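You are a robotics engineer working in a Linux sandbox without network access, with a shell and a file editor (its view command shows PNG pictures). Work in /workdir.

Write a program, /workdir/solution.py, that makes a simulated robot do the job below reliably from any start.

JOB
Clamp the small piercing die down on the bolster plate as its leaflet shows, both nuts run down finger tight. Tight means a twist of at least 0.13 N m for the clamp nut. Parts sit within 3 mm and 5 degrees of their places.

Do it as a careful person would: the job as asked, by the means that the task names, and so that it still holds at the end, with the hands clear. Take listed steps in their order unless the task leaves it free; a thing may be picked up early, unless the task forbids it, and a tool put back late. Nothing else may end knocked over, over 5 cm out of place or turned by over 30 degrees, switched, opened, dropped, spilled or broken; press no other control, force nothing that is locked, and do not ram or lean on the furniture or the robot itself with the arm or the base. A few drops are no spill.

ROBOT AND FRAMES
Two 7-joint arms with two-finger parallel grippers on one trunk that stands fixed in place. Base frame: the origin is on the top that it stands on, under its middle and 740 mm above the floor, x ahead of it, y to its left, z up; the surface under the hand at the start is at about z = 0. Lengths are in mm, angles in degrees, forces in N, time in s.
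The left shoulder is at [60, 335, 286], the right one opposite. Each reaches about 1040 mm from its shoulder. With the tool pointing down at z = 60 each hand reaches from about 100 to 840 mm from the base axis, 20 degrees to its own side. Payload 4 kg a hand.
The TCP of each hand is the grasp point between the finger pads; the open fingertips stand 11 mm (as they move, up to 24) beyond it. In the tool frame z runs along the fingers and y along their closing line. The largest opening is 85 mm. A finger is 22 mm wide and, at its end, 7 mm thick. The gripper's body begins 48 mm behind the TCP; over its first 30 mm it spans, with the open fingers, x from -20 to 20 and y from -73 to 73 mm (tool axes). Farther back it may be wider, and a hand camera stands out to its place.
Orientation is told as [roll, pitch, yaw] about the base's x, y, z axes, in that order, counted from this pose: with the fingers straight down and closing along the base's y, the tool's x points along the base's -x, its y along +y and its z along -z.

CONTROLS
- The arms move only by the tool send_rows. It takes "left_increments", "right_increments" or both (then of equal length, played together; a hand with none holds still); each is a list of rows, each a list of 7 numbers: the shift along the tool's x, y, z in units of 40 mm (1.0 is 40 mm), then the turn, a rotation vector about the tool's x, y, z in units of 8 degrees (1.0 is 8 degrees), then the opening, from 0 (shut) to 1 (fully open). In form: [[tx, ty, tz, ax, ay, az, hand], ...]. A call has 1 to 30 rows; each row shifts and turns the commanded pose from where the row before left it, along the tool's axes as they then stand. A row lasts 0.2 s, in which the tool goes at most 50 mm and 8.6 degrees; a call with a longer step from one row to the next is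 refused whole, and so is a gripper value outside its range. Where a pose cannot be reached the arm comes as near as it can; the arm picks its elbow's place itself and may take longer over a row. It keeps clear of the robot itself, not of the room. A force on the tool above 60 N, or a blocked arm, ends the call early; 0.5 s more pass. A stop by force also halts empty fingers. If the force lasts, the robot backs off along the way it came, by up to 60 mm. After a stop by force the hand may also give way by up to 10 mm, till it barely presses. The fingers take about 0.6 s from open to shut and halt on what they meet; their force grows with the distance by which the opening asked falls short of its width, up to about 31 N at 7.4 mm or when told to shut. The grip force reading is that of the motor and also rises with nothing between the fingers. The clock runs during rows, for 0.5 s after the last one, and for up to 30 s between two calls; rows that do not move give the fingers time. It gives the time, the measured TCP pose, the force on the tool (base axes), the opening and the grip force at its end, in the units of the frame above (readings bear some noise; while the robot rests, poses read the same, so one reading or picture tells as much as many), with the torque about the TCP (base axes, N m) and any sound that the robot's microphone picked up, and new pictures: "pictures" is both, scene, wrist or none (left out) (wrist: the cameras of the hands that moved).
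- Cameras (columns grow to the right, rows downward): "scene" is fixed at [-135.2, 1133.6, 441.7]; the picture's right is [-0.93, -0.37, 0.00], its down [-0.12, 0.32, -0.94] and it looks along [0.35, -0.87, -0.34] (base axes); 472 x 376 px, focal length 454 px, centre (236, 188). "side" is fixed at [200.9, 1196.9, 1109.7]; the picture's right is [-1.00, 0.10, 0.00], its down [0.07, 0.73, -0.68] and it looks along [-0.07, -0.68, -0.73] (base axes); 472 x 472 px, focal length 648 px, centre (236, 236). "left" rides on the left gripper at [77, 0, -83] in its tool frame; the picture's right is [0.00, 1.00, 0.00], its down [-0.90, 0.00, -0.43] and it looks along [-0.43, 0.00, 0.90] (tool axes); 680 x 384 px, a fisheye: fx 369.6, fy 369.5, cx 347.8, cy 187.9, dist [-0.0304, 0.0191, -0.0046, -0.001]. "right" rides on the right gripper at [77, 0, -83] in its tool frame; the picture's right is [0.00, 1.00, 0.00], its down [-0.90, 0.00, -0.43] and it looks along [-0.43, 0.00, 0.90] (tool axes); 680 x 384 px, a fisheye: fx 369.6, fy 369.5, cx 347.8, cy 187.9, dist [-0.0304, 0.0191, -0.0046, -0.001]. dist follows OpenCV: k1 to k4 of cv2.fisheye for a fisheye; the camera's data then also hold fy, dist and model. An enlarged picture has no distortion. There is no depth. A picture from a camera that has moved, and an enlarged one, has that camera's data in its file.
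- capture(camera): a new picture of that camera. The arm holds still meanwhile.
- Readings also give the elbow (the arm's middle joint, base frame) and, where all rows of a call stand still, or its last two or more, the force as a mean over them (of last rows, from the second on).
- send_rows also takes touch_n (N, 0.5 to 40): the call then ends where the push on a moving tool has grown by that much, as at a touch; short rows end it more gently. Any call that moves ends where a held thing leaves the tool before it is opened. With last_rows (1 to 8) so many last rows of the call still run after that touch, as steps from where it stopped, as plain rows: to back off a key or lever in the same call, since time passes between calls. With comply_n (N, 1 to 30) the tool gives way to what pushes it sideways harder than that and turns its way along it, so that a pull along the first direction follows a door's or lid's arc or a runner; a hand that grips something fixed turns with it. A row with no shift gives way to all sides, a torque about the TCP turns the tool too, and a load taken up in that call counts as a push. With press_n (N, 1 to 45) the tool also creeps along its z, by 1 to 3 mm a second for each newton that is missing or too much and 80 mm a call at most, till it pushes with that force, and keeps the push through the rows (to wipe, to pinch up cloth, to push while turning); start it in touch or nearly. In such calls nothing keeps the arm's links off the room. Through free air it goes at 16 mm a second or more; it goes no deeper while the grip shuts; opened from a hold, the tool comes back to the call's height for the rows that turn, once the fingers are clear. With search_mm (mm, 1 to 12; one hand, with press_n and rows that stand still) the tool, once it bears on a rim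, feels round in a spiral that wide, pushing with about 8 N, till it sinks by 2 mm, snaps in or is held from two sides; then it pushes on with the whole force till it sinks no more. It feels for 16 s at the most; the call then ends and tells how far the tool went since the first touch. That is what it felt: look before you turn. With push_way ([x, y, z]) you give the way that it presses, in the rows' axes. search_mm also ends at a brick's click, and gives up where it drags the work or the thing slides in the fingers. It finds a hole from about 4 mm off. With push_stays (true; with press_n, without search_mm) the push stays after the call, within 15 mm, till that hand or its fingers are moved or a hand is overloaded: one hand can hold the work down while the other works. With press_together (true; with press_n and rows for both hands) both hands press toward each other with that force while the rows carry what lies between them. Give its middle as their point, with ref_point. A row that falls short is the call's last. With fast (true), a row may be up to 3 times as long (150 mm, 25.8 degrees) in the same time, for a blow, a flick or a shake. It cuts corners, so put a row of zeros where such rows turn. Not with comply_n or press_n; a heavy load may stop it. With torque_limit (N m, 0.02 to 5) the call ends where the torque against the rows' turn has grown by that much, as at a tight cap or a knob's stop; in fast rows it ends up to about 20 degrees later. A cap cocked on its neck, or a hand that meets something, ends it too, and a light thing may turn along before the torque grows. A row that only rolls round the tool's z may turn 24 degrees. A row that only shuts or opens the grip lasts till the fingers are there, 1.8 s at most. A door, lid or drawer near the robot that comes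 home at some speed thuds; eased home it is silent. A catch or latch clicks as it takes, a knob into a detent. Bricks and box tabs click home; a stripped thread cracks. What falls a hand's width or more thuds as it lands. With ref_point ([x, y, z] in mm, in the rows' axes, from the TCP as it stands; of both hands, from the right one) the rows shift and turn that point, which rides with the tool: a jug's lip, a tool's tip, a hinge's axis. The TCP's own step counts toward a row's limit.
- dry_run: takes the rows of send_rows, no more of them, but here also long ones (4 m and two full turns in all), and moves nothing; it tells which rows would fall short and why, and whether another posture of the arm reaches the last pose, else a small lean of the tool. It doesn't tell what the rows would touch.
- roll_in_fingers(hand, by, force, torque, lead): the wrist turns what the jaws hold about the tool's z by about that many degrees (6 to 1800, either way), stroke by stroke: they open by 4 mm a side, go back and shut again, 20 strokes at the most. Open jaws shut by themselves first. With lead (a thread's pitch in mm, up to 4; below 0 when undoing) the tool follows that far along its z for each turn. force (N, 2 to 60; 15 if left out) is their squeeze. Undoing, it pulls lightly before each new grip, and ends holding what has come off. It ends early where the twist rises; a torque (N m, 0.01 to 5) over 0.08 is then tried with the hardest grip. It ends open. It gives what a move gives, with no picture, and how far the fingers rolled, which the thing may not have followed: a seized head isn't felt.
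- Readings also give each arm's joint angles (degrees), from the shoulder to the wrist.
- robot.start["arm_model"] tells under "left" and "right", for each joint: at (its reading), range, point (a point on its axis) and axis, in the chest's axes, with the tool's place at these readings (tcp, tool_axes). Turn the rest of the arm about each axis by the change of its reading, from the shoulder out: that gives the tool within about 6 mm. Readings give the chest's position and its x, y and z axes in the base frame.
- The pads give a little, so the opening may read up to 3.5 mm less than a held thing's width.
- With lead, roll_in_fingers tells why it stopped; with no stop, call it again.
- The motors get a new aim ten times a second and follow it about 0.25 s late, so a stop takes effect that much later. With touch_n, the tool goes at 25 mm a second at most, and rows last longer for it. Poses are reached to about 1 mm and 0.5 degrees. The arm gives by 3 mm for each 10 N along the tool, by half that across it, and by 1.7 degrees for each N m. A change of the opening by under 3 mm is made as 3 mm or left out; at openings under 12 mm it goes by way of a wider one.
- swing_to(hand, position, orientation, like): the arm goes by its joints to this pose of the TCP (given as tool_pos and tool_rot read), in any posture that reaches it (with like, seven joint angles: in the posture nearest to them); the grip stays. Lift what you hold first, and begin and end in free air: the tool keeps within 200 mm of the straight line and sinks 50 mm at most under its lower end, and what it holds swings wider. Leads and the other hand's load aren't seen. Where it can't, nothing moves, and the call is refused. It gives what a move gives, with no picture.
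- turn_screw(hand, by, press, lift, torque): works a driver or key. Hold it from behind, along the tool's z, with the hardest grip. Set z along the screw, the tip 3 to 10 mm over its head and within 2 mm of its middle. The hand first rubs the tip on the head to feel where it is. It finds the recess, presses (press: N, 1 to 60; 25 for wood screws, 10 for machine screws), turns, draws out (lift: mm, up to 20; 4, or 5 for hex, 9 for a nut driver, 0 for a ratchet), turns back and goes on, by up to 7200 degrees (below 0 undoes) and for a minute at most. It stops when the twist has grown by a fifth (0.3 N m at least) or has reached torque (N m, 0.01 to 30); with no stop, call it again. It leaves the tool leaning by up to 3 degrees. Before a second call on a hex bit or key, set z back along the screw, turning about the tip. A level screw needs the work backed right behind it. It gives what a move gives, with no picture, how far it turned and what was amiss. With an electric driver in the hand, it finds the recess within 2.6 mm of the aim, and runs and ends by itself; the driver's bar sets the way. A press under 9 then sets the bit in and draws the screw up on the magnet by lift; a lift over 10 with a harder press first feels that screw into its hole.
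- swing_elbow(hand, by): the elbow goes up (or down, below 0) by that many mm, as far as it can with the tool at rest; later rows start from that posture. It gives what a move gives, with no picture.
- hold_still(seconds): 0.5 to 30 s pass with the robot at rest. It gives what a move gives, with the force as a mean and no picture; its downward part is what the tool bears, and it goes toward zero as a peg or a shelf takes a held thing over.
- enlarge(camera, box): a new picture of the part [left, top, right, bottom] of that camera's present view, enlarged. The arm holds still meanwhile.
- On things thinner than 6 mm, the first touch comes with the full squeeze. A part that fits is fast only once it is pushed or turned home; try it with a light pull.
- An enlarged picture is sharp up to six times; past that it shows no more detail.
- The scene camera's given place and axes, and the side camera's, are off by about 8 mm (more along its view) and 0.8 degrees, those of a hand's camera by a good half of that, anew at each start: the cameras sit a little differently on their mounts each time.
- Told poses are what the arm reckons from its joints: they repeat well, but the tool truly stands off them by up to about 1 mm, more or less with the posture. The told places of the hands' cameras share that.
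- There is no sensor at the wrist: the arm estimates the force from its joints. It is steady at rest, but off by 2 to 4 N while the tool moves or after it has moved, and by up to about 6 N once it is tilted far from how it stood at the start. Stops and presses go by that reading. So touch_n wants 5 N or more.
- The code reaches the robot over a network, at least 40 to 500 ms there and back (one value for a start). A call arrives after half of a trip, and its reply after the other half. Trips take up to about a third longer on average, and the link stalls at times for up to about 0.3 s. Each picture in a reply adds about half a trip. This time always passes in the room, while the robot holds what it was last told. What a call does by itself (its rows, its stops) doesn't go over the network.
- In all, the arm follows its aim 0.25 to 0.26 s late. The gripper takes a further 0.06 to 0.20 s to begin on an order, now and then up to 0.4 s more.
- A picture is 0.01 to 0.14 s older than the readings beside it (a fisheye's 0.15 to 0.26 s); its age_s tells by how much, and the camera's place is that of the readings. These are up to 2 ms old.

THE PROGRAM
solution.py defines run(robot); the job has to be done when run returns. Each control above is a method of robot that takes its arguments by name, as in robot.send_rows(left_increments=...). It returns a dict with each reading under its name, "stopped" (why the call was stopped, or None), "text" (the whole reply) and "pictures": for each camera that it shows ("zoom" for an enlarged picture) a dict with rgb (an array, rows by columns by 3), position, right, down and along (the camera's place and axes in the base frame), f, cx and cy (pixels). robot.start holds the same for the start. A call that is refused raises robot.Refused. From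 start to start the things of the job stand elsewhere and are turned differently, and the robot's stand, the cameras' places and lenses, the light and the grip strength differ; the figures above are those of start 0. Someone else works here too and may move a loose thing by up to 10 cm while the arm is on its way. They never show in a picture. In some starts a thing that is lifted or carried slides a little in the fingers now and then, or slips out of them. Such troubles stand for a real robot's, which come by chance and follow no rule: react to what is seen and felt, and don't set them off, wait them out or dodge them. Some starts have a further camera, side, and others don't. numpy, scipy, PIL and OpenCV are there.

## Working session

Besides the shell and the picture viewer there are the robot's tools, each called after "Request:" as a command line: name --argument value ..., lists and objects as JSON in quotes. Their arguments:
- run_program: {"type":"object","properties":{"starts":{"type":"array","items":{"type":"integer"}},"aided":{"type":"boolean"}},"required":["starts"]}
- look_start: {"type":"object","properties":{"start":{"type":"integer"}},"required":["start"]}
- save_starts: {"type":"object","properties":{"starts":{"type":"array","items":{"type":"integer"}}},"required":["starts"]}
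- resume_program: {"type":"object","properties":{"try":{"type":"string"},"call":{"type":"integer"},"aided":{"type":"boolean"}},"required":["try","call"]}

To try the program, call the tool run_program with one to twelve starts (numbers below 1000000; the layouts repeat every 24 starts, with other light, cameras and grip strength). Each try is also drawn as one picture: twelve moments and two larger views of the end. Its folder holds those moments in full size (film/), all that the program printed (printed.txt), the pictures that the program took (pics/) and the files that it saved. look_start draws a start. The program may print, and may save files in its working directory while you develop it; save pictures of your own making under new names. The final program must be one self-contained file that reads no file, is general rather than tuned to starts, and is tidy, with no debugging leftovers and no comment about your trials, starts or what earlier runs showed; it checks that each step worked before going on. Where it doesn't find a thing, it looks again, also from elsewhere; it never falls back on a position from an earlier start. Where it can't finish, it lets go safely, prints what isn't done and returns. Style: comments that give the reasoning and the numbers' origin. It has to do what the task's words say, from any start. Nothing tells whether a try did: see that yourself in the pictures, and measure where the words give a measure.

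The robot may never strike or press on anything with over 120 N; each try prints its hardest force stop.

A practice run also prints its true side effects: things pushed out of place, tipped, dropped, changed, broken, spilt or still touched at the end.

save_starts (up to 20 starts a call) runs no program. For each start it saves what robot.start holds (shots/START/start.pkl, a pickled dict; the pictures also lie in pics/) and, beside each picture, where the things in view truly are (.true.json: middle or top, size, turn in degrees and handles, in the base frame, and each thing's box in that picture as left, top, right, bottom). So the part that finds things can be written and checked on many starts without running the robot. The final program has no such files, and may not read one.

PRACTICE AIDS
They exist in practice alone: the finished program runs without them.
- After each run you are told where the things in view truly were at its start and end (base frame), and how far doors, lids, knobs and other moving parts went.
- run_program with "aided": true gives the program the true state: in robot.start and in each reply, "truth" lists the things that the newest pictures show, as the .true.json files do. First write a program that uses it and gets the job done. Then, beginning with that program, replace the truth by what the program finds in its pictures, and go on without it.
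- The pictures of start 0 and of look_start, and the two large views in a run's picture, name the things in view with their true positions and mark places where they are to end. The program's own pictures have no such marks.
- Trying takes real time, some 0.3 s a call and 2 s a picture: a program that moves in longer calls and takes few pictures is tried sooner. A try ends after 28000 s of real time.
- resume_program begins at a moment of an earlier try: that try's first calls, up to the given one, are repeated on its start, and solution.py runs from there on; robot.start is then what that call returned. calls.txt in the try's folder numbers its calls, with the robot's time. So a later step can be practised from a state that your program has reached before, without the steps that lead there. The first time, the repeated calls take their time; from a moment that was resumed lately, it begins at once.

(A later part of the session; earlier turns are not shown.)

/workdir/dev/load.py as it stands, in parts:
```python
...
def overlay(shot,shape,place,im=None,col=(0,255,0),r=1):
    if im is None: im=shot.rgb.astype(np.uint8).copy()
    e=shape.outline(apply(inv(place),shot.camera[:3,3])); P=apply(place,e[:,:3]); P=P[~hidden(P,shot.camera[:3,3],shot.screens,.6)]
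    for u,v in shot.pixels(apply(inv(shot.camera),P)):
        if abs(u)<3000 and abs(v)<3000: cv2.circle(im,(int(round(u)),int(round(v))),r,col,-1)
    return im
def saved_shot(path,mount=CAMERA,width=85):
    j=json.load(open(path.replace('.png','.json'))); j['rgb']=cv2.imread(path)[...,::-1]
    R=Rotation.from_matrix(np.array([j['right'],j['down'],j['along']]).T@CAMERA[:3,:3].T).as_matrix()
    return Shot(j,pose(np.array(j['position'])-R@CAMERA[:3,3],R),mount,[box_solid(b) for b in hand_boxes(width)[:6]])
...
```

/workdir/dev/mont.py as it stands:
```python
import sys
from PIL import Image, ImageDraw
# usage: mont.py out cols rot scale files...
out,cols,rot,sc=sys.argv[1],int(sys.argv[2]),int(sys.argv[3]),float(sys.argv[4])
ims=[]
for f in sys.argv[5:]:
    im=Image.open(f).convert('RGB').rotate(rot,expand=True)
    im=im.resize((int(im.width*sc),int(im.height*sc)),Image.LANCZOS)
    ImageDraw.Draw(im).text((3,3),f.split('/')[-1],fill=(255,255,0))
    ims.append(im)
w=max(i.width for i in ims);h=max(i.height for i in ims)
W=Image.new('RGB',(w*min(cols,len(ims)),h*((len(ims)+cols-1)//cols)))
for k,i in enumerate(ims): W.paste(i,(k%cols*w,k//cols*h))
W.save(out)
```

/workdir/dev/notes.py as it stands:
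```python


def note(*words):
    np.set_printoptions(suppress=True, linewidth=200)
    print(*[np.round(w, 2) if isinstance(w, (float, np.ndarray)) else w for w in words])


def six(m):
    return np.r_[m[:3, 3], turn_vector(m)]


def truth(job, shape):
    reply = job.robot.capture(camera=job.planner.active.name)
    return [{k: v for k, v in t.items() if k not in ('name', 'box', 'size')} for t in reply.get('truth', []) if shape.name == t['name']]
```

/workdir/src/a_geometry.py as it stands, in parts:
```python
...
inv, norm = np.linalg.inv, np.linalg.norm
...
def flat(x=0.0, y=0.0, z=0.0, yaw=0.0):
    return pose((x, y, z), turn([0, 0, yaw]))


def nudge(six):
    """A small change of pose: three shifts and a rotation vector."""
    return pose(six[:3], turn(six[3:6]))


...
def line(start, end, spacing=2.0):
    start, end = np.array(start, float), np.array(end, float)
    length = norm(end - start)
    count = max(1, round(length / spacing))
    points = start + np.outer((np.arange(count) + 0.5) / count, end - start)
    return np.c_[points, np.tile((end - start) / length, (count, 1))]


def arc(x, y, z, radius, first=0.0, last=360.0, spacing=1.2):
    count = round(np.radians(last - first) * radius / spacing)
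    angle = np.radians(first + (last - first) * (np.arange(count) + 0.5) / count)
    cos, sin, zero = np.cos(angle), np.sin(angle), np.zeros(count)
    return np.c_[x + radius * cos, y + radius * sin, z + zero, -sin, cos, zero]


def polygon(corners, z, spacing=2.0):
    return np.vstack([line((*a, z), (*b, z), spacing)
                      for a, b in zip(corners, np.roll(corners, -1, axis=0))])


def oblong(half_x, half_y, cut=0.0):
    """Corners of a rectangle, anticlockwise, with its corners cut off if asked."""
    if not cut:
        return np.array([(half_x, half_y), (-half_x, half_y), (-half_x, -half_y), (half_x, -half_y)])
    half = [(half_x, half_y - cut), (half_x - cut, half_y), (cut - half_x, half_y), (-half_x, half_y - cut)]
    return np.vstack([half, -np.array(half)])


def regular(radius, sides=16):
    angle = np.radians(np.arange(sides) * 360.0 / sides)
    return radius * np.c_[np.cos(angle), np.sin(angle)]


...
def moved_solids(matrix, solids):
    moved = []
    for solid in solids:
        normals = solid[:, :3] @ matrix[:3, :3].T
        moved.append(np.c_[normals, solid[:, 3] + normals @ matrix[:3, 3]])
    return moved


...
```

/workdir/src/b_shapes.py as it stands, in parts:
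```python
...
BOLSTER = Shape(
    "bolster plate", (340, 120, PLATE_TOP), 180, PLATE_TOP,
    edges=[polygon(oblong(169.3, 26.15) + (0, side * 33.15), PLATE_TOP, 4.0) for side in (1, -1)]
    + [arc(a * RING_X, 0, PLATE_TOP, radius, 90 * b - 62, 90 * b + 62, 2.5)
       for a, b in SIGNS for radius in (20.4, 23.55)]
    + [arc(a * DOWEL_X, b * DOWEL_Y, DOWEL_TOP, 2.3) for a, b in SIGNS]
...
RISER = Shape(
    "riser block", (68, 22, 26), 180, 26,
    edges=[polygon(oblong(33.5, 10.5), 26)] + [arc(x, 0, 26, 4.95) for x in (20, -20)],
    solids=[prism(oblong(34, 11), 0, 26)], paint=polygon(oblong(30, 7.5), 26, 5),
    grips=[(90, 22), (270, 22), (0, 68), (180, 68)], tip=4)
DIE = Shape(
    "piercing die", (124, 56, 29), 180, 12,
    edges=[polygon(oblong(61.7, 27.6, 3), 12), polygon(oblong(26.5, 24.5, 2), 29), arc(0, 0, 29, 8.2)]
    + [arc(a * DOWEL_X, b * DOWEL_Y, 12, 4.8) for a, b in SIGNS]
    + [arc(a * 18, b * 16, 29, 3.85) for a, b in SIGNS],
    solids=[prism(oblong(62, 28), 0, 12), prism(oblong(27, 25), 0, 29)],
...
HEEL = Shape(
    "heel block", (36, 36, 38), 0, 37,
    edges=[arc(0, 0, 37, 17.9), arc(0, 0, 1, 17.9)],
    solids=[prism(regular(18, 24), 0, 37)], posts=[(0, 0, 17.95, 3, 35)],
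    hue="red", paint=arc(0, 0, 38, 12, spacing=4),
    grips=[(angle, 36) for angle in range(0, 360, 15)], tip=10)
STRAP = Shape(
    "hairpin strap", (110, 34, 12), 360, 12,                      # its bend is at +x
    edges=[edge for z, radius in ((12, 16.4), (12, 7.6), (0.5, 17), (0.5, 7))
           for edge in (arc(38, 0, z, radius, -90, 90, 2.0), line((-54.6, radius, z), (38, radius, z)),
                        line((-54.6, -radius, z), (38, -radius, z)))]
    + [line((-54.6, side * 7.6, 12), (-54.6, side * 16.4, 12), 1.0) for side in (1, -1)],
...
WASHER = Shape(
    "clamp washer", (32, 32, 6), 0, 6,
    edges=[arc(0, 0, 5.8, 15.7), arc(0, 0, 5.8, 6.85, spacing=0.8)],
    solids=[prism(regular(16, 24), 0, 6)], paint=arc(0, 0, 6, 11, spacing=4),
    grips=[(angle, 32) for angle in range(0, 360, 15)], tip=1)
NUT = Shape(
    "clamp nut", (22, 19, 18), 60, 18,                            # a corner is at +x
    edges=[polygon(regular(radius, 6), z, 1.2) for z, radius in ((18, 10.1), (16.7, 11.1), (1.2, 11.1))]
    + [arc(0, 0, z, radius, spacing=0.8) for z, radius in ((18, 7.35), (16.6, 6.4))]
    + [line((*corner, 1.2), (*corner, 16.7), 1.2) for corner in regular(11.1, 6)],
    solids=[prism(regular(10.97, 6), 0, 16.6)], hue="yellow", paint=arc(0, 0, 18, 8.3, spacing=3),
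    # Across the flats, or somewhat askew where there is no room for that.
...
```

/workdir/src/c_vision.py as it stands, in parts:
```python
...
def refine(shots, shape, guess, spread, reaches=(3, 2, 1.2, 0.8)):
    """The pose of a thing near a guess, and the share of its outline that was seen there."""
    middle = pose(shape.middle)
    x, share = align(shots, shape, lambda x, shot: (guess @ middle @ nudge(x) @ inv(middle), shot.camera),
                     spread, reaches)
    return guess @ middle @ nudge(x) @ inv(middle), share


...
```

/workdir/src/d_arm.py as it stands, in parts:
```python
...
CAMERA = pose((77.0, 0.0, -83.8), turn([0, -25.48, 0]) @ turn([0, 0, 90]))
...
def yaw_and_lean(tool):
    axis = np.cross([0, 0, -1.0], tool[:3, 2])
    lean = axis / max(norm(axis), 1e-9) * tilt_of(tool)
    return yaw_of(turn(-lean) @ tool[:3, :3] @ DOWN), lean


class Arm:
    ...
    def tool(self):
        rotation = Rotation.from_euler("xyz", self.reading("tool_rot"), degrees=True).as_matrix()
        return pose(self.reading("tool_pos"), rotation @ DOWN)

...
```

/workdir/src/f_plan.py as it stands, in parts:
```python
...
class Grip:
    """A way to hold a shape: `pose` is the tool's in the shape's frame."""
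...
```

View /tmp/m.png

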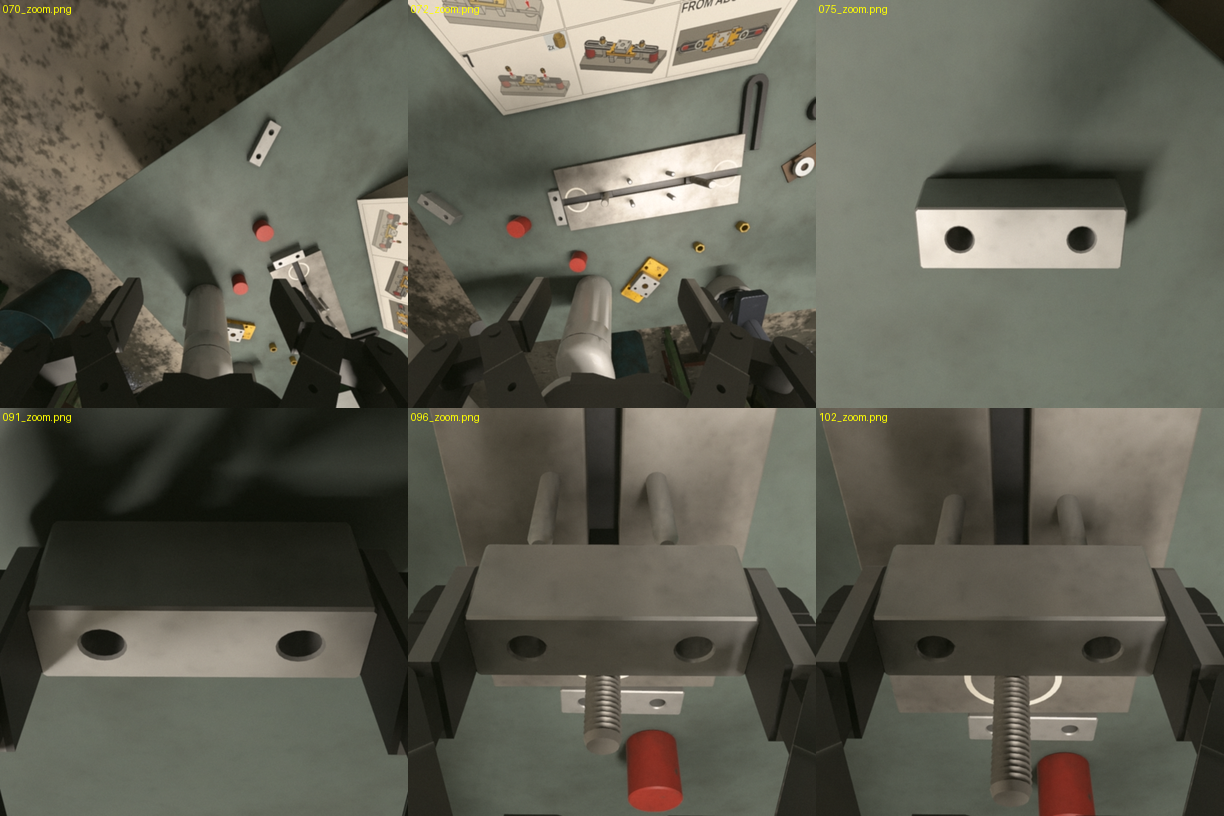

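```bash
cd /workdir && cat > dev/t10.py <<'E'
exec(open('dev/load.py').read())
mount=CAMERA@nudge(np.array([-1.37,1.59,-5.39,0.27,-0.23,-0.22]))
B=nudge(np.array([295.14,170.36,-0.03,0.13,-0.03,89.9]))
ims=[]
for n in ('091','096','102'):
    s=saved_shot(f'runs/022_start14/pics/{n}_zoom.png',mount,68)
    print(n,s.tool[:3,3],yaw_and_lean(s.tool))
    g=Grip(RISER,0,68,-10); 
    best=None
    for d in (0,180):
      for l in (10,-10):
        g=Grip(RISER,d,68,l)
        p,sh=refine([s],RISER,s.tool@inv(g.pose),(2,2,2,2,2,1))
        if best is None or sh>best[1]: best=(p,sh,d,l)
    p=best[0]; print('riser',six(p),best[1:])
    im=overlay(s,RISER,p)
    if n!='091':
        s.screens+=moved_solids(p,RISER.solids)
        b,sh=refine([s],BOLSTER,B,(3,3,1,.3,.3,1)); print('bolster',six(b),sh, 'rel',six(inv(b@flat(36,0,24,90))@p))
        im=overlay(s,BOLSTER,B,im,(255,0,0))
    ims.append(im)
cv2.imwrite('/tmp/m.png',np.hstack(ims)[...,::-1])
E
python3 dev/t10.py; ls runs/022_start14/pics/*.true.json | head -3; cat runs/022_start14/pics/102_zoom.json
```

```text
091 [324.43 593.89  23.81] (np.float64(-55.013055277843876), array([-8.16, -5.74, -0.  ]))
riser [324.77 593.08   1.93   0.13  -0.08  35.06] (0.9538461538461539, 0, -10)
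096 [294.37 203.94  99.35] (np.float64(90.01233740999912), array([10.13,  0.01,  0.  ]))
riser [294.59 205.09  77.3    0.1    0.11   0.09] (0.8846153846153846, 180, -10)
bolster [297.12 170.92   1.18   0.11  -0.16  90.17] 0.8341968911917098 rel [  2.39   1.6   52.02  -0.22  -0.11 179.92]
102 [294.25 203.91  85.22] (np.float64(89.64370342743993), array([ 9.86, -0.13,  0.  ]))
riser [294.47 205.1   63.15  -0.08   0.01 179.75] (0.8769230769230769, 0, -10)
bolster [296.92 171.01   1.07   0.1   -0.31  89.96] 0.8883928571428571 rel [ 2.33  1.63 37.94  0.27 -0.09 -0.21]
{"position": [293.6, 113.7, 154.6], "right": [-1.0, 0.0063, -0.0011], "down": [0.0045, 0.8158, 0.5784], "along": [0.0046, 0.5784, -0.8158], "f": 772.2, "cx": 328.7, "cy": 155.8, "age_s": 0.166}ls: cannot access 'runs/022_start14/pics/*.true.json': No such file or directory
```

View /tmp/m.png

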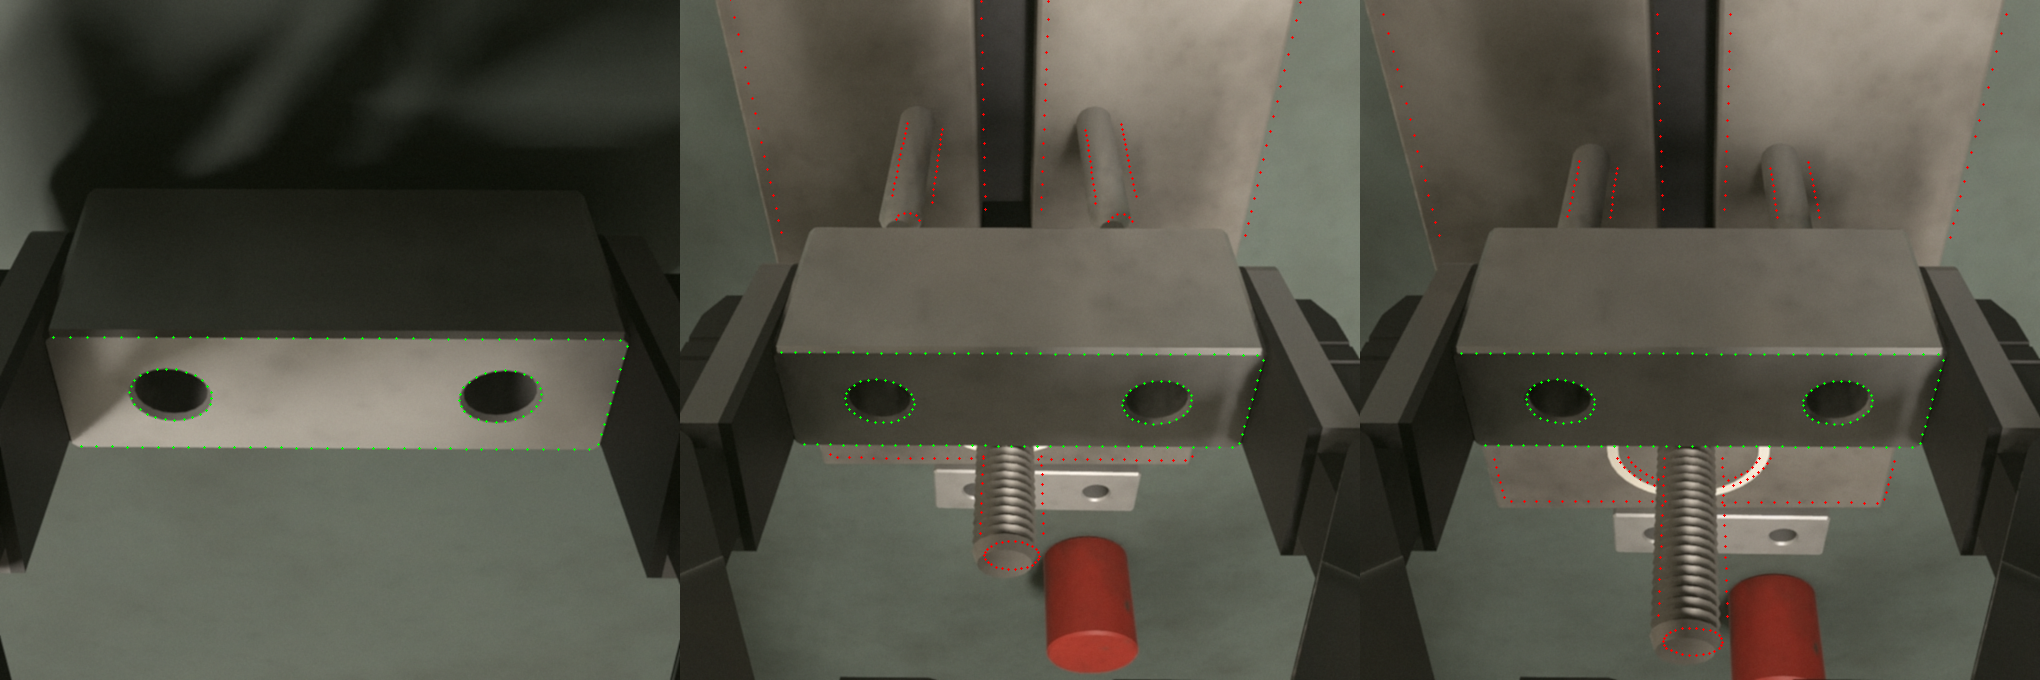

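```bash
cd /workdir && python3 - <<'E'
import json,glob
fs=sorted(glob.glob('runs/022_start3/pics/*zoom.json'))
for f in fs[24:48]:
    j=json.load(open(f)); print(f[-14:],j['position'],round(j['f']))
E
python3 dev/mont.py /tmp/m2.png 4 0 0.5 $(ls runs/022_start14/pics/*zoom.png | sed -n 55,66p)
```

```text
/133_zoom.json [346.9, 224.1, 207.3] 1146
/136_zoom.json [42.8, 131.6, 241.3] 737
/152_zoom.json [43.2, 132.7, 119.0] 517
/156_zoom.json [347.1, 246.8, 195.8] 464
/166_zoom.json [346.3, 247.2, 226.2] 664
/170_zoom.json [317.1, 661.9, 240.1] 1511
/181_zoom.json [317.0, 663.1, 117.4] 1469
/187_zoom.json [469.2, 578.7, 388.5] 312
/190_zoom.json [228.4, 626.7, 387.5] 312
/192_zoom.json [357.0, 225.3, 387.9] 312
/194_zoom.json [370.2, 454.3, 227.3] 1432
/198_zoom.json [470.9, 579.2, 387.8] 312
/200_zoom.json [228.6, 626.4, 388.5] 312
/203_zoom.json [356.1, 225.0, 389.0] 312
/206_zoom.json [298.4, 7.5, 389.4] 312
/208_zoom.json [497.7, -58.4, 388.0] 312
/210_zoom.json [367.0, 241.6, 388.2] 312
/213_zoom.json [244.0, 45.3, 388.3] 312
/215_zoom.json [460.0, -4.0, 388.7] 312
/217_zoom.json [301.5, 235.4, 389.0] 312
/221_zoom.json [406.8, 594.9, 389.1] 312
/223_zoom.json [163.9, 632.2, 388.9] 312
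/225_zoom.json [340.5, 289.8, 389.3] 312
/227_zoom.json [496.6, 518.4, 389.8] 312
```

View /tmp/m2.png

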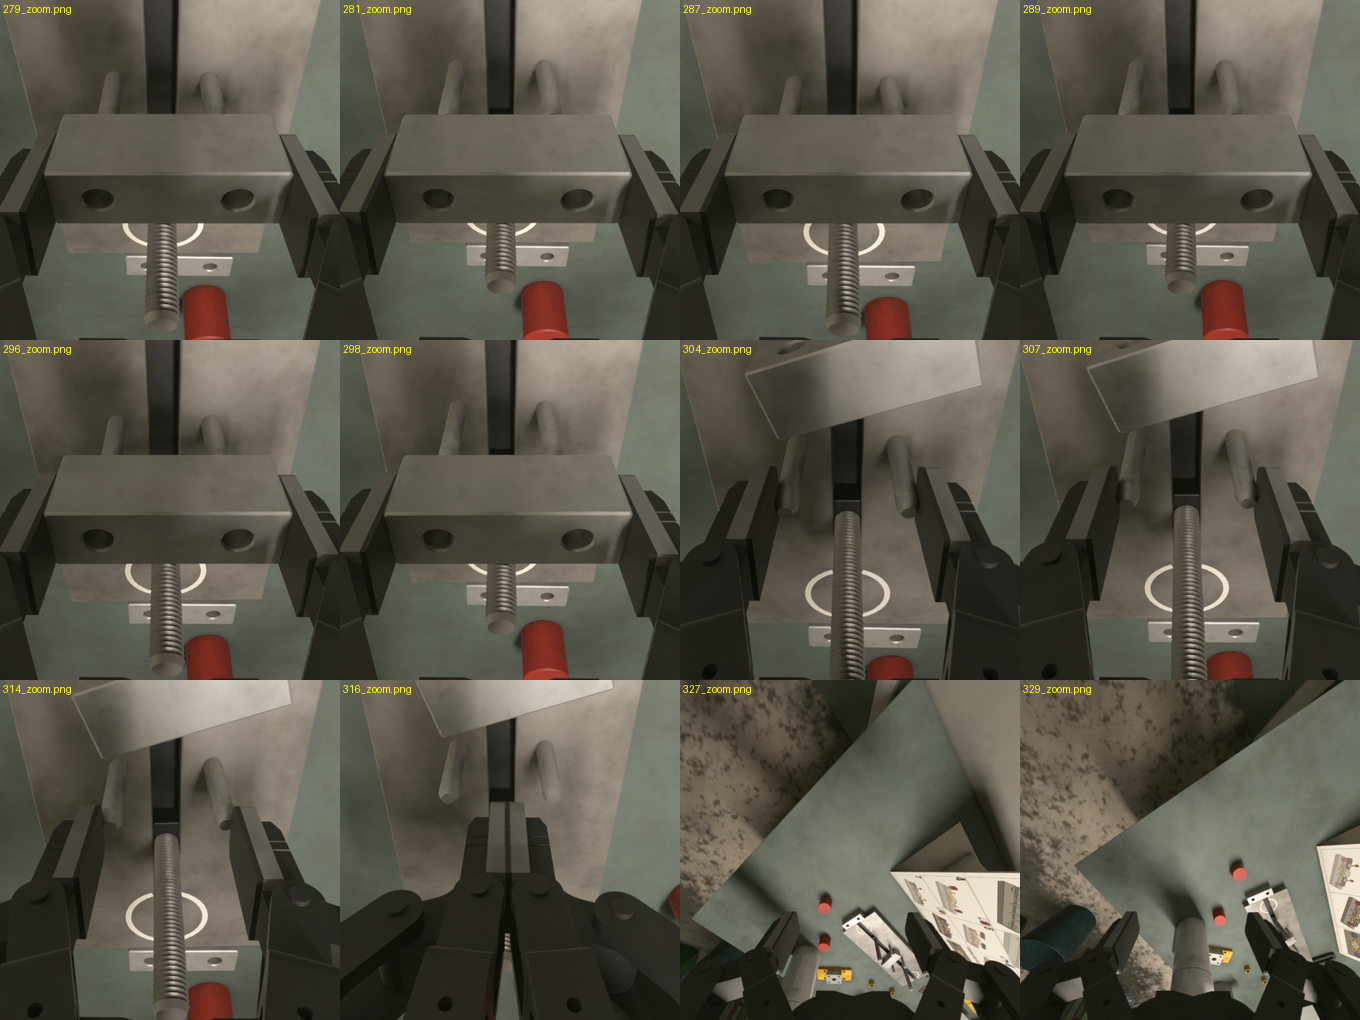

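```bash
cd /workdir && python3 dev/mont.py /tmp/m2.png 3 0 0.6 runs/022_start3/pics/{170,194,192}_zoom.png; grep -n -i "stop\|left the" runs/022_start14/calls.txt | head -20; ls runs/022_start14; head -c 600 runs/022_start14/calls.txt
```

```text
calls.txt
film
film.png
pics
printed.txt
solution.py
1 1.4 s send_rows
2 2.9 s send_rows
3 8.2 s send_rows
4 13.0 s send_rows
5 13.4 s enlarge
6 16.1 s send_rows
7 16.6 s enlarge
8 20.1 s send_rows
9 20.5 s enlarge
10 28.9 s send_rows
11 29.3 s enlarge
12 33.2 s send_rows
13 33.7 s enlarge
14 37.4 s send_rows
15 37.9 s enlarge
16 41.6 s send_rows
17 42.1 s enlarge
18 49.5 s send_rows
19 53.6 s send_rows
20 54.1 s enlarge
21 56.7 s send_rows
22 57.1 s enlarge
23 60.2 s send_rows
24 60.6 s enlarge
25 65.9 s send_rows
26 66.4 s enlarge
27 70.2 s send_rows
28 70.6 s enlarge
29 74.5 s send_rows
30 74.9 s enlarge
31 78.7 s send_rows
32 79.1 s enlarge
```

View /tmp/m2.png

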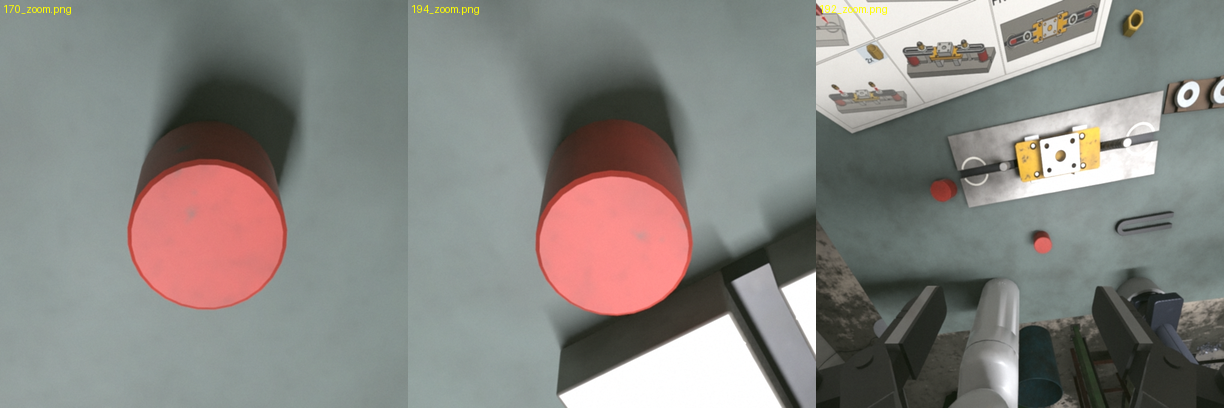

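```bash
cd /workdir
cat > dev/t11.py <<'E'
exec(open('dev/load.py').read())
import re
# in-hand pictures of a run: compare table-z with scale-z
def mounts(run):
    out={}
    for l in open(run+'/printed.txt'):
        if l.startswith('calibrate'):
            v=re.findall(r'\[(.*?)\]',l); out[l.split()[1]]=(CAMERA@nudge(np.array(v[0].split(),float)),nudge(np.array(v[1].split(),float)))
    return out
if __name__=="__main__":
  for f in sorted(glob.glob(sys.argv[1]+'/pics/*zoom.json')):
    j=json.load(open(f)); print(f[-14:],j['position'],round(j['f']))
E
python3 dev/t11.py runs/022_start1 | tail -n +15; grep -v '^  at' runs/022_start1/printed.txt | cut -c1-150 | head -100
```

```text
/045_zoom.json [595.9, 500.8, 228.5] 1155
/062_zoom.json [595.7, 501.2, 106.3] 929
/067_zoom.json [346.1, 129.1, 181.1] 777
/078_zoom.json [346.2, 128.9, 220.5] 1339
/082_zoom.json [158.0, 504.9, 178.7] 1020
/098_zoom.json [159.5, 504.1, 55.6] 1097
/102_zoom.json [478.1, 133.4, 132.5] 900
/113_zoom.json [478.5, 131.8, 173.5] 1197
/115_zoom.json [385.3, 519.1, 229.3] 751
/131_zoom.json [385.8, 519.2, 106.0] 558
/135_zoom.json [347.2, 263.0, 182.0] 500
/145_zoom.json [346.8, 262.0, 213.4] 673
/148_zoom.json [422.8, 601.7, 241.1] 1656
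/163_zoom.json [423.9, 601.8, 117.7] 1770
/168_zoom.json [347.4, 232.1, 154.9] 1310
/177_zoom.json [346.4, 233.6, 229.6] 2120
/181_zoom.json [200.2, 287.7, 240.3] 1635
/196_zoom.json [201.3, 287.0, 116.7] 1732
/201_zoom.json [386.3, 97.3, 154.5] 1280
/210_zoom.json [386.4, 98.7, 228.8] 2102
/213_zoom.json [449.2, -186.6, 232.5] 866
/228_zoom.json [449.6, -186.6, 110.2] 632
/232_zoom.json [346.6, 348.9, 224.5] 559
/237_zoom.json [346.9, 349.7, 230.1] 812
/240_zoom.json [116.9, 169.6, 232.1] 863
/253_zoom.json [119.0, 168.5, 109.2] 628
/258_zoom.json [346.8, 145.0, 224.2] 555
/264_zoom.json [347.9, 147.2, 170.1] 547
/269_zoom.json [348.1, 145.8, 227.9] 800
/272_zoom.json [366.5, -70.4, 225.2] 1640
/274_zoom.json [371.8, -16.7, 225.3] 1640
/288_zoom.json [374.0, -16.6, 114.7] 1924
/293_zoom.json [307.9, 319.1, 217.8] 1396
/302_zoom.json [307.4, 318.9, 229.8] 1919
/305_zoom.json [375.5, -129.9, 225.4] 1646
/318_zoom.json [375.5, -128.3, 114.1] 1907
/322_zoom.json [367.2, 161.7, 216.7] 1380
/332_zoom.json [366.7, 163.5, 230.5] 1919
/334_zoom.json [113.2, 51.8, 234.7] 1795
/349_zoom.json [116.6, 51.9, 113.0] 2123
/353_zoom.json [414.2, 212.0, 227.9] 1513
/362_zoom.json [412.8, 213.4, 202.9] 1579
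/370_zoom.json [333.8, 176.0, 199.0] 1537
/378_zoom.json [421.5, 276.0, 193.6] 1481
/389_zoom.json [316.1, -247.3, 232.3] 1793
/403_zoom.json [318.4, -245.2, 111.7] 2147
/407_zoom.json [404.8, 136.4, 226.9] 1525
/413_zoom.json [286.4, 38.8, 199.8] 1582
/421_zoom.json [335.3, 164.5, 196.9] 1544
/429_zoom.json [335.4, 164.8, 193.8] 1511
/436_zoom.json [274.4, 63.6, 193.6] 1491
calibrate left [-5.75  0.78 -8.23 -0.29 -0.13  0.23] [345.79 170.46  -0.07   0.07  -0.06  89.81] 0.88
calibrate right [ 3.42  4.27 -5.63  0.03  0.24 -0.36] [345.35 169.99  -0.04  -0.     0.05  90.12] 0.86
leaflet [535. 141.] -1.0 [array([ 332.3, -303. ])]
stock piercing die 1.75 [300.  480.9   0. ] 24.22
stock clamp washer 2.22 [304.14 -55.19  12.  ] 0.0
stock clamp washer 2.17 [ 297.85 -108.85   12.  ] 0.0
stock heel block 2.1 [198.88 210.81   0.  ] 0.0
stock heel block 1.78 [422.65 524.62  -0.  ] 0.0
stock riser block 2.11 [167.93 374.15  -0.  ] 94.96
stock riser block 1.89 [560.67 432.85   0.  ] 153.4
stock hairpin strap 1.97 [167.9  113.53  -0.  ] -46.63
stock hairpin strap 1.9 [ 393.8 -131.8   -0. ] -45.28
stock clamp nut 1.73 [172.43   5.49  -0.  ] 22.39
stock clamp nut 1.66 [ 248.93 -209.78   -0.  ] 21.54
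PLAN riser block left transfer 0.5 0 0 0.0 [560.67 432.85   0.  ]
spot riser block [0.98, 0.52] [1.0, 0.41]
PLAN riser block left transfer 0.0 0 0 0.0 [560.64 433.37   0.  ]
 down None [ 0.19 -0.14  0.62  0.2   0.1  -0.03] [-1.  -1.2  2.5]
 grip 68.0 68 [ 0.1   0.58 -0.78 -0.3   0.1  -0.03] [-1.3 -0.8  0.2]
 held 1.0 [-0.15  0.1   0.09  0.   -0.    0.24]
 in hand [0.88, 0.81, 0.07, 0.1, 0.02] [-0.03 -0.2   0.19 -0.07 -0.01 -0.01] 68.0
 put True 0.11 [-0.04 -0.05  0.11  0.11 -0.31  0.13] [-0.6 -1.3  0.7]
 check riser block 0.8 [ 0.08 -0.01  0.   -0.    0.   -0.36]
PLAN riser block left transfer 6.32 -35 0 0.0 [167.93 374.15  -0.  ]
spot riser block [0.96, 0.54] [1.0, 0.5]
PLAN riser block left transfer 6.32 -35 0 0.0 [169.76 373.49  -0.  ]
 down None [-0.65 -0.5  -0.53 -0.05  0.   -0.07] [ 1.  -0.3  0.2]
 grip 22.1 22 [-0.5  -0.12  0.1   0.32 -0.1  -0.4 ] [ 1.2 -0.7  1.4]
 held 0.98 [-0.06 -0.02  0.01 -0.   -0.   -0.05]
 in hand [0.95, 0.33, 0.13, 0.11, 0.19] [ 0.39 -0.03  0.1  -0.04 -0.05 -0.01] 22.1
 put True 0.13 [-0.14 -0.47  0.14  0.24  0.09 -0.39] [-0.5 -1.4  1.5]
 check riser block 0.95 [ 0.33 -0.68  0.   -0.    0.   -0.52]
PLAN piercing die left transfer 1.0 -10 0 0.0 [300.  480.9   0. ]
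spot piercing die [0.79, 0.35] [0.9]
PLAN piercing die left transfer 1.0 -10 0 0.0 [300.58 480.36   0.  ]
 down None [-0.16 -0.31  0.32  0.18  0.2  -0.12] [ 0.3 -1.2  2. ]
 grip 50.0 50 [-0.07 -0.58  0.1  -0.2  -0.3  -0.02] [-1.6 -0.6  3.2]
 held 0.75 [ 0.42 -0.17  0.15  0.   -0.   -0.15]
 in hand [0.97, 0.91, 0.22, 0.21, 0.17] [-0.04  0.07 -0.07  0.07 -0.41 -0.02] 50.0
 put True 0.4 [-0.11  0.04  0.4  -0.01 -0.11 -0.27] [ 0.1 -1.8 -7. ]
 check piercing die 0.93 [-0.46 -0.42 -0.    0.   -0.   -0.38]
PLAN heel block left transfer 0.0 0 0 0.0 [422.65 524.62  -0.  ]
spot heel block [0.99, 0.5] [0.97]
PLAN heel block left transfer 0.0 0 0 0.0 [423.86 525.02   0.  ]
 down None [ 0.68 -0.56  0.63  0.2  -0.1  -0.1 ] [ 0.4 -0.7  2.2]
 grip 35.7 36 [ 0.28 -0.16 -0.07 -0.1   0.   -0.2 ] [-1.2 -2.5  2.3]
 held 0.75 [ 0.11 -0.25  0.15  0.    0.   -0.  ]
 in hand [0.97, 0.92, 0.35, 0.33, 0.25] [-0.04  0.34  0.54  0.01  0.03  0.  ] 35.7
 put True -0.2 [ 0.1  -0.41 -0.2   0.29  0.11 -0.01] [ 0.6 -0.3  0. ]
 check heel block 0.98 [-0.08 -0.15  0.    0.   -0.   -0.  ]
PLAN heel block right transfer 0.5 0 0 0.0 [198.88 210.81   0.  ]
spot heel block [0.99, 0.34] [0.98]
PLAN heel block right transfer 0.0 0 0 0.0 [199.51 209.76   0.  ]
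 down None [ 0.14 -0.21  0.63 -0.1  -0.4   0.  ] [ 0.9 -1.4  0. ]
 grip 35.7 36 [ 0.14  0.19  0.63 -0.1  -0.2   0.  ] [ 0.  -2.2 -0.6]
 held 0.72 [ 0.09 -0.59  0.08  0.   -0.   -0.  ]
 in hand [0.88, 0.79, 0.22, 0.17, 0.18] [-0.15  0.7   0.9   0.17  0.03  0.  ] 35.7
 put True -0.06 [ 0.05  0.94 -0.06 -0.05 -0.01  0.18] [-0.3 -1.6 -2.5]
 check heel block 0.98 [-0.18  1.49  0.    0.    0.   -0.01]
PLAN hairpin strap right transfer 0.21 0 0 0.0 [ 393.8 -131.8   -0. ]
spot hairpin strap [0.94, 0.71] [0.7, 0.54]
PLAN hairpin strap right transfer 0.21 0 0 0.0 [ 393.83 -132.25   -0.  ]
 down None [-0.06 -0.58 -0.65  0.   -0.1  -0.09] [ 0.  -2.2  0.3]
 grip 34.0 34 [ 0.23 -0.01 -0.65 -0.1   0.2   0.31] [ 0.  -1.1 -1.2]
 held 0.74 [-0.38 -0.28  0.11  0.    0.    0.33]
 in hand [0.75, 0.67, 0.41, 0.36, 0.28] [ 0.42  0.38  0.91 -0.04 -0.63 -0.09] 34.0
 put True 0.11 [ 0.29  0.15  0.11  0.07 -0.04  0.01] [-0.7 -2.3 -1.4]
 check hairpin strap 0.82 [ 0.89  1.09 -0.   -0.   -0.   -0.24]
PLAN hairpin strap right transfer 0.0 0 0 0.0 [167.9  113.53  -0.  ]
spot hairpin strap [0.92, 0.67] [0.88, 0.7]
PLAN hairpin strap right transfer 0.0 0 0 0.0 [169.3  112.26  -0.  ]
 down None [ 0.17 -0.26  0.75  0.   -0.    0.07] [ 0.8 -0.6 -0.5]
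 grip 34.0 34 [-0.03  0.24  0.35  0.3   0.1  -0.03] [ 0.5 -1.  -0.7]
 held 0.74 [ 0.08 -0.2  -0.01  0.    0.   -0.01]
 in hand [0.93, 0.75, 0.55, 0.33, 0.35] [-0.95  0.17  1.87  0.07  1.45 -0.02] 34.0
 put True 2.82 [-0.2  -0.55  2.82 -0.19 -0.12 -0.25] [ 0.2 -1.3 -2. ]
 in hand [0.87, 0.81, 0.72, 0.42, 0.4] [-0.25  0.03  0.26  0.03  1.16 -0.  ] 34.0
 pushed 1.82 [-0.9 -1.8  5. ]
 check hairpin strap 0.69 [ 0.57 -0.04  0.    0.    0.    0.15]
PLAN clamp washer right transfer 2.0 0 0 7.5 [ 297.85 -108.85   12.  ]
spot clamp washer [0.99, 0.32] [0.99]
PLAN clamp washer right transfer 2.0 0 0 7.5 [304.14 -55.19  12.  ]
spot clamp washer [0.98, 0.22] [0.97]
PLAN clamp washer right transfer 2.06 0 0 7.5 [304.28 -55.03  12.  ]
 down None [-0.2  -0.03  0.56 -0.2  -0.3  -0.1 ] [ 0.2 -1.6 -0.8]
 grip 31.5 32 [ 0.99  0.31 -0.84  0.3  -0.2  -0.1 ] [-0.1 -1.6 -0.8]
 held 0.85 [-1.02 -0.5   0.01  0.   -0.    0.  ]
 in hand [0.98, 0.93, 0.38, 0.36, 0.1] [-0.07  0.04  0.07  0.1  -0.2  -0.  ] 31.5
 put False -0.19 [-0.49  0.03  7.31  0.01  0.1   0.28] [ 0.  -2.  -0.2]
 check clamp washer 1.0 [-0.3   0.19 -0.    0.   -0.    0.  ]
PLAN clamp washer right transfer 0.0 0 0 7.5 [ 297.71 -109.52   12.  ]
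spot clamp washer [0.99, 0.19] [0.98]
PLAN clamp washer right transfer 0.0 0 0 7.5 [ 299.47 -108.25   12.  ]
 down None [-0.49 -0.02  0.36 -0.1  -0.1   0.  ] [ 1.4 -1.3 -0.2]
 grip 31.3 32 [-0.25  0.12  0.16 -0.1  -0.1   0.  ] [ 0.5 -0.9  0. ]
 held 0.83 [ 0.11  0.39  0.02 -0.    0.   -0.  ]
 in hand [0.93, 0.88, 0.45, 0.45, 0.13] [-0.3  -0.11 -0.   -0.09 -0.35  0.  ] 31.3
 put False -0.39 [ 0.46  0.19  7.11 -0.22  0.02  0.08] [-0.7 -2.4 -0.9]
 check clamp washer 1.0 [ 0.49  0.42 -0.   -0.   -0.    0.  ]
PLAN clamp nut right transfer 0.0 0 0.0 0.0 [172.43   5.49  -0.  ]
```

```bash
cd /workdir && cat dev/resume.py dev/c14.py dev/e4.py; python3 - <<'E'
p='src/b_shapes.py'; s=open(p).read()
s=s.replace("""    edges=[polygon(oblong(33.5, 10.5), 26)] + [arc(x, 0, 26, 4.95) for x in (20, -20)],
""","""    edges=[polygon(oblong(33.5, 10.5), 26), polygon(oblong(34, 11), 0.5), uprights(oblong(33.8, 10.8), 1, 25)]
    + [arc(x, 0, 26, 4.95) for x in (20, -20)],
""")
s=s.replace("""    edges=[arc(0, 0, 37, 17.9), arc(0, 0, 1, 17.9)],""","""    edges=[arc(0, 0, 38, 17.0), arc(0, 0, 37, 17.9), arc(0, 0, 1, 17.9)],""")
s=s.replace("""    + [line((*corner, 1.2), (*corner, 16.7), 1.2) for corner in regular(11.1, 6)],
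""","""    + [uprights(regular(11.1, 6), 1.2, 16.7, 1.2)],
""")
open(p,'w').write(s)
p='src/a_geometry.py'; s=open(p).read()
s=s.replace("""def oblong(""","""def uprights(corners, bottom, top, spacing=2.0):
    return np.vstack([line((*corner, bottom), (*corner, top), spacing) for corner in corners])


def oblong(""")
open(p,'w').write(s)
E
cat > dev/t12.py <<'E'
exec(open('dev/t11.py').read().split('if __name__')[0])
def tst(run,n,arm,shape,w,grips,spread=(2,2,3,2,2,1),plate=False):
    m,B=mounts(run)[arm]; s=saved_shot(f'{run}/pics/{n}_zoom.png',m,w)
    p,sh=max((refine([s],shape,s.tool@inv(g.pose),spread) for g in grips),key=lambda f:f[1])
    print(n,shape.name,six(p),round(sh,2)); 
    return cv2.resize(overlay(s,shape,p),(600,600))
ims=[]
G=[Grip(RISER,0,68,l) for l in (10,-10,0)]
for n in ('091','096','102'): ims.append(tst('runs/022_start14',n,'left',RISER,68,G))
ims.append(tst('runs/022_start1','062','left',RISER,68,G))
tst('runs/022_start1','067','left',RISER,68,G)
ims.append(tst('runs/022_start1','098','left',RISER,22,[Grip(RISER,90,22,-35)]))
tst('runs/022_start1','102','left',RISER,22,[Grip(RISER,90,22,-35)])
ims.append(tst('runs/022_start1','163','left',HEEL,36,[Grip(HEEL,0,36)]))
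tst('runs/022_start1','196','right',HEEL,36,[Grip(HEEL,0,36)])
tst('runs/022_start1','131','left',DIE,50,[Grip(DIE,d,50,-10) for d in (0,90)])
tst('runs/022_start1','228','right',STRAP,34,[Grip(STRAP,d,34) for d in (90,270)])
tst('runs/022_start1','253','right',STRAP,34,[Grip(STRAP,d,34) for d in (90,270)])
for n in ('288','318'): tst('runs/022_start1',n,'right',WASHER,32,[Grip(WASHER,0,32,tip=-6)])
tst('runs/022_start1','349','right',NUT,19,[Grip(NUT,30,19)])
tst('runs/022_start1','403','left',NUT,19,[Grip(NUT,30,19)])
cv2.imwrite('/tmp/m.png',np.vstack([np.hstack(ims[:3]),np.hstack(ims[3:6])])[...,::-1])
E
python3 dev/t12.py
```

```text
def restore(robot, cal, nmounted, loose, leaflet, active):
    robot.start['pictures']={n:robot.capture(camera=n)['pictures'][n] for n in ('left','right')}
    job=Job(robot); b=job.bench
    for arm,(m,p) in zip(job.arms,cal):
        arm.mount=CAMERA@nudge(np.array(m)); job.plate[arm]=nudge(np.array(p)); arm.opening=arm.width
    b.bolster=Thing(BOLSTER,job.plate[job.arms[1]]); b.leaflet=flat(leaflet[0],leaflet[1],0,leaflet[2]+90)@flat(-96)
    b.mounted=[Thing(s[0],b.bolster.place@s[1]) for s in STEPS[:nmounted]]
    b.loose=[Thing(s,flat(*p)) for s,p in loose]; job.planner.active=job.arms[active]
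    return job
CAL=[[[0.45, 0.65, 11.17, 0.73, 0.0, 0.22], [345.71, 170.08, 0.06, 0.07, -0.04, 89.82]], [[1.16, -0.87, 1.82, 0.17, -0.41, 0.05], [345.12, 170.73, 0.02, 0.09, -0.04, 90.05]]]
def run(robot):
    job=restore(robot,CAL,8,[],(556,304,-85),0); A=job.arms[0]; A.opening=0
    def tr(): return [(t['centre'],t.get('yaw')) for t in robot.capture(camera='left')['truth'] if 'nut' in t['name'] and t['centre'][2]>50]
    note(A.tool[:3,3],A.width,A.reading('joint angles'),tr())
    for by in (360,1800,1800,720):
        r=robot.roll_in_fingers(hand='left',by=by,lead=1.75,torque=0.25); A.take(r)
        note(by,A.tool[:3,3],float(yaw_and_lean(A.tool)[0]),A.width,A.reading('force'),tr())
        print([l for l in r['text'].split('\n') if not l.startswith(('left_','right_','chest'))])
091 riser block [324.71 593.15   1.98   0.16  -0.07  35.05] 0.97
096 riser block [ 294.65  204.81   77.48   -0.16   -0.01 -179.92] 0.89
102 riser block [294.57 204.7   63.4   -0.17   0.26 179.67] 0.88
062 riser block [561.99 432.22   0.33   0.03   0.01 -26.53] 1.0
067 riser block [346.31 206.36  75.4   -0.35  -0.29 179.68] 0.91
098 riser block [169.78 381.83   0.39  -0.21   0.39 -85.25] 0.49
102 riser block [355.25 134.2   77.35   1.25   0.49 179.46] 0.42
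163 heel block [424.42 524.97   0.59   0.2    0.06   0.26] 0.85
196 heel block [201.18 209.75   0.87   0.25   0.1    0.01] 0.77
131 piercing die [ 301.69  480.53    0.85    0.31    0.14 -155.67] 0.88
228 hairpin strap [ 395.23 -132.64    1.14   -0.21   -0.94  -44.92] 0.76
253 hairpin strap [170.93 112.38   0.47   1.14   0.22 -46.65] 0.74
288 clamp washer [306.37 -55.14  12.78   0.02   1.15 -59.89] 0.99
318 clamp washer [ 301.17 -108.45   12.76   -1.01    0.53 -104.93] 0.89
349 clamp nut [176.03   3.33  -0.15   0.18   0.5   20.96] 0.98
403 clamp nut [ 249.93 -210.04   -0.48   -0.56    0.58 -147.46] 0.51
```

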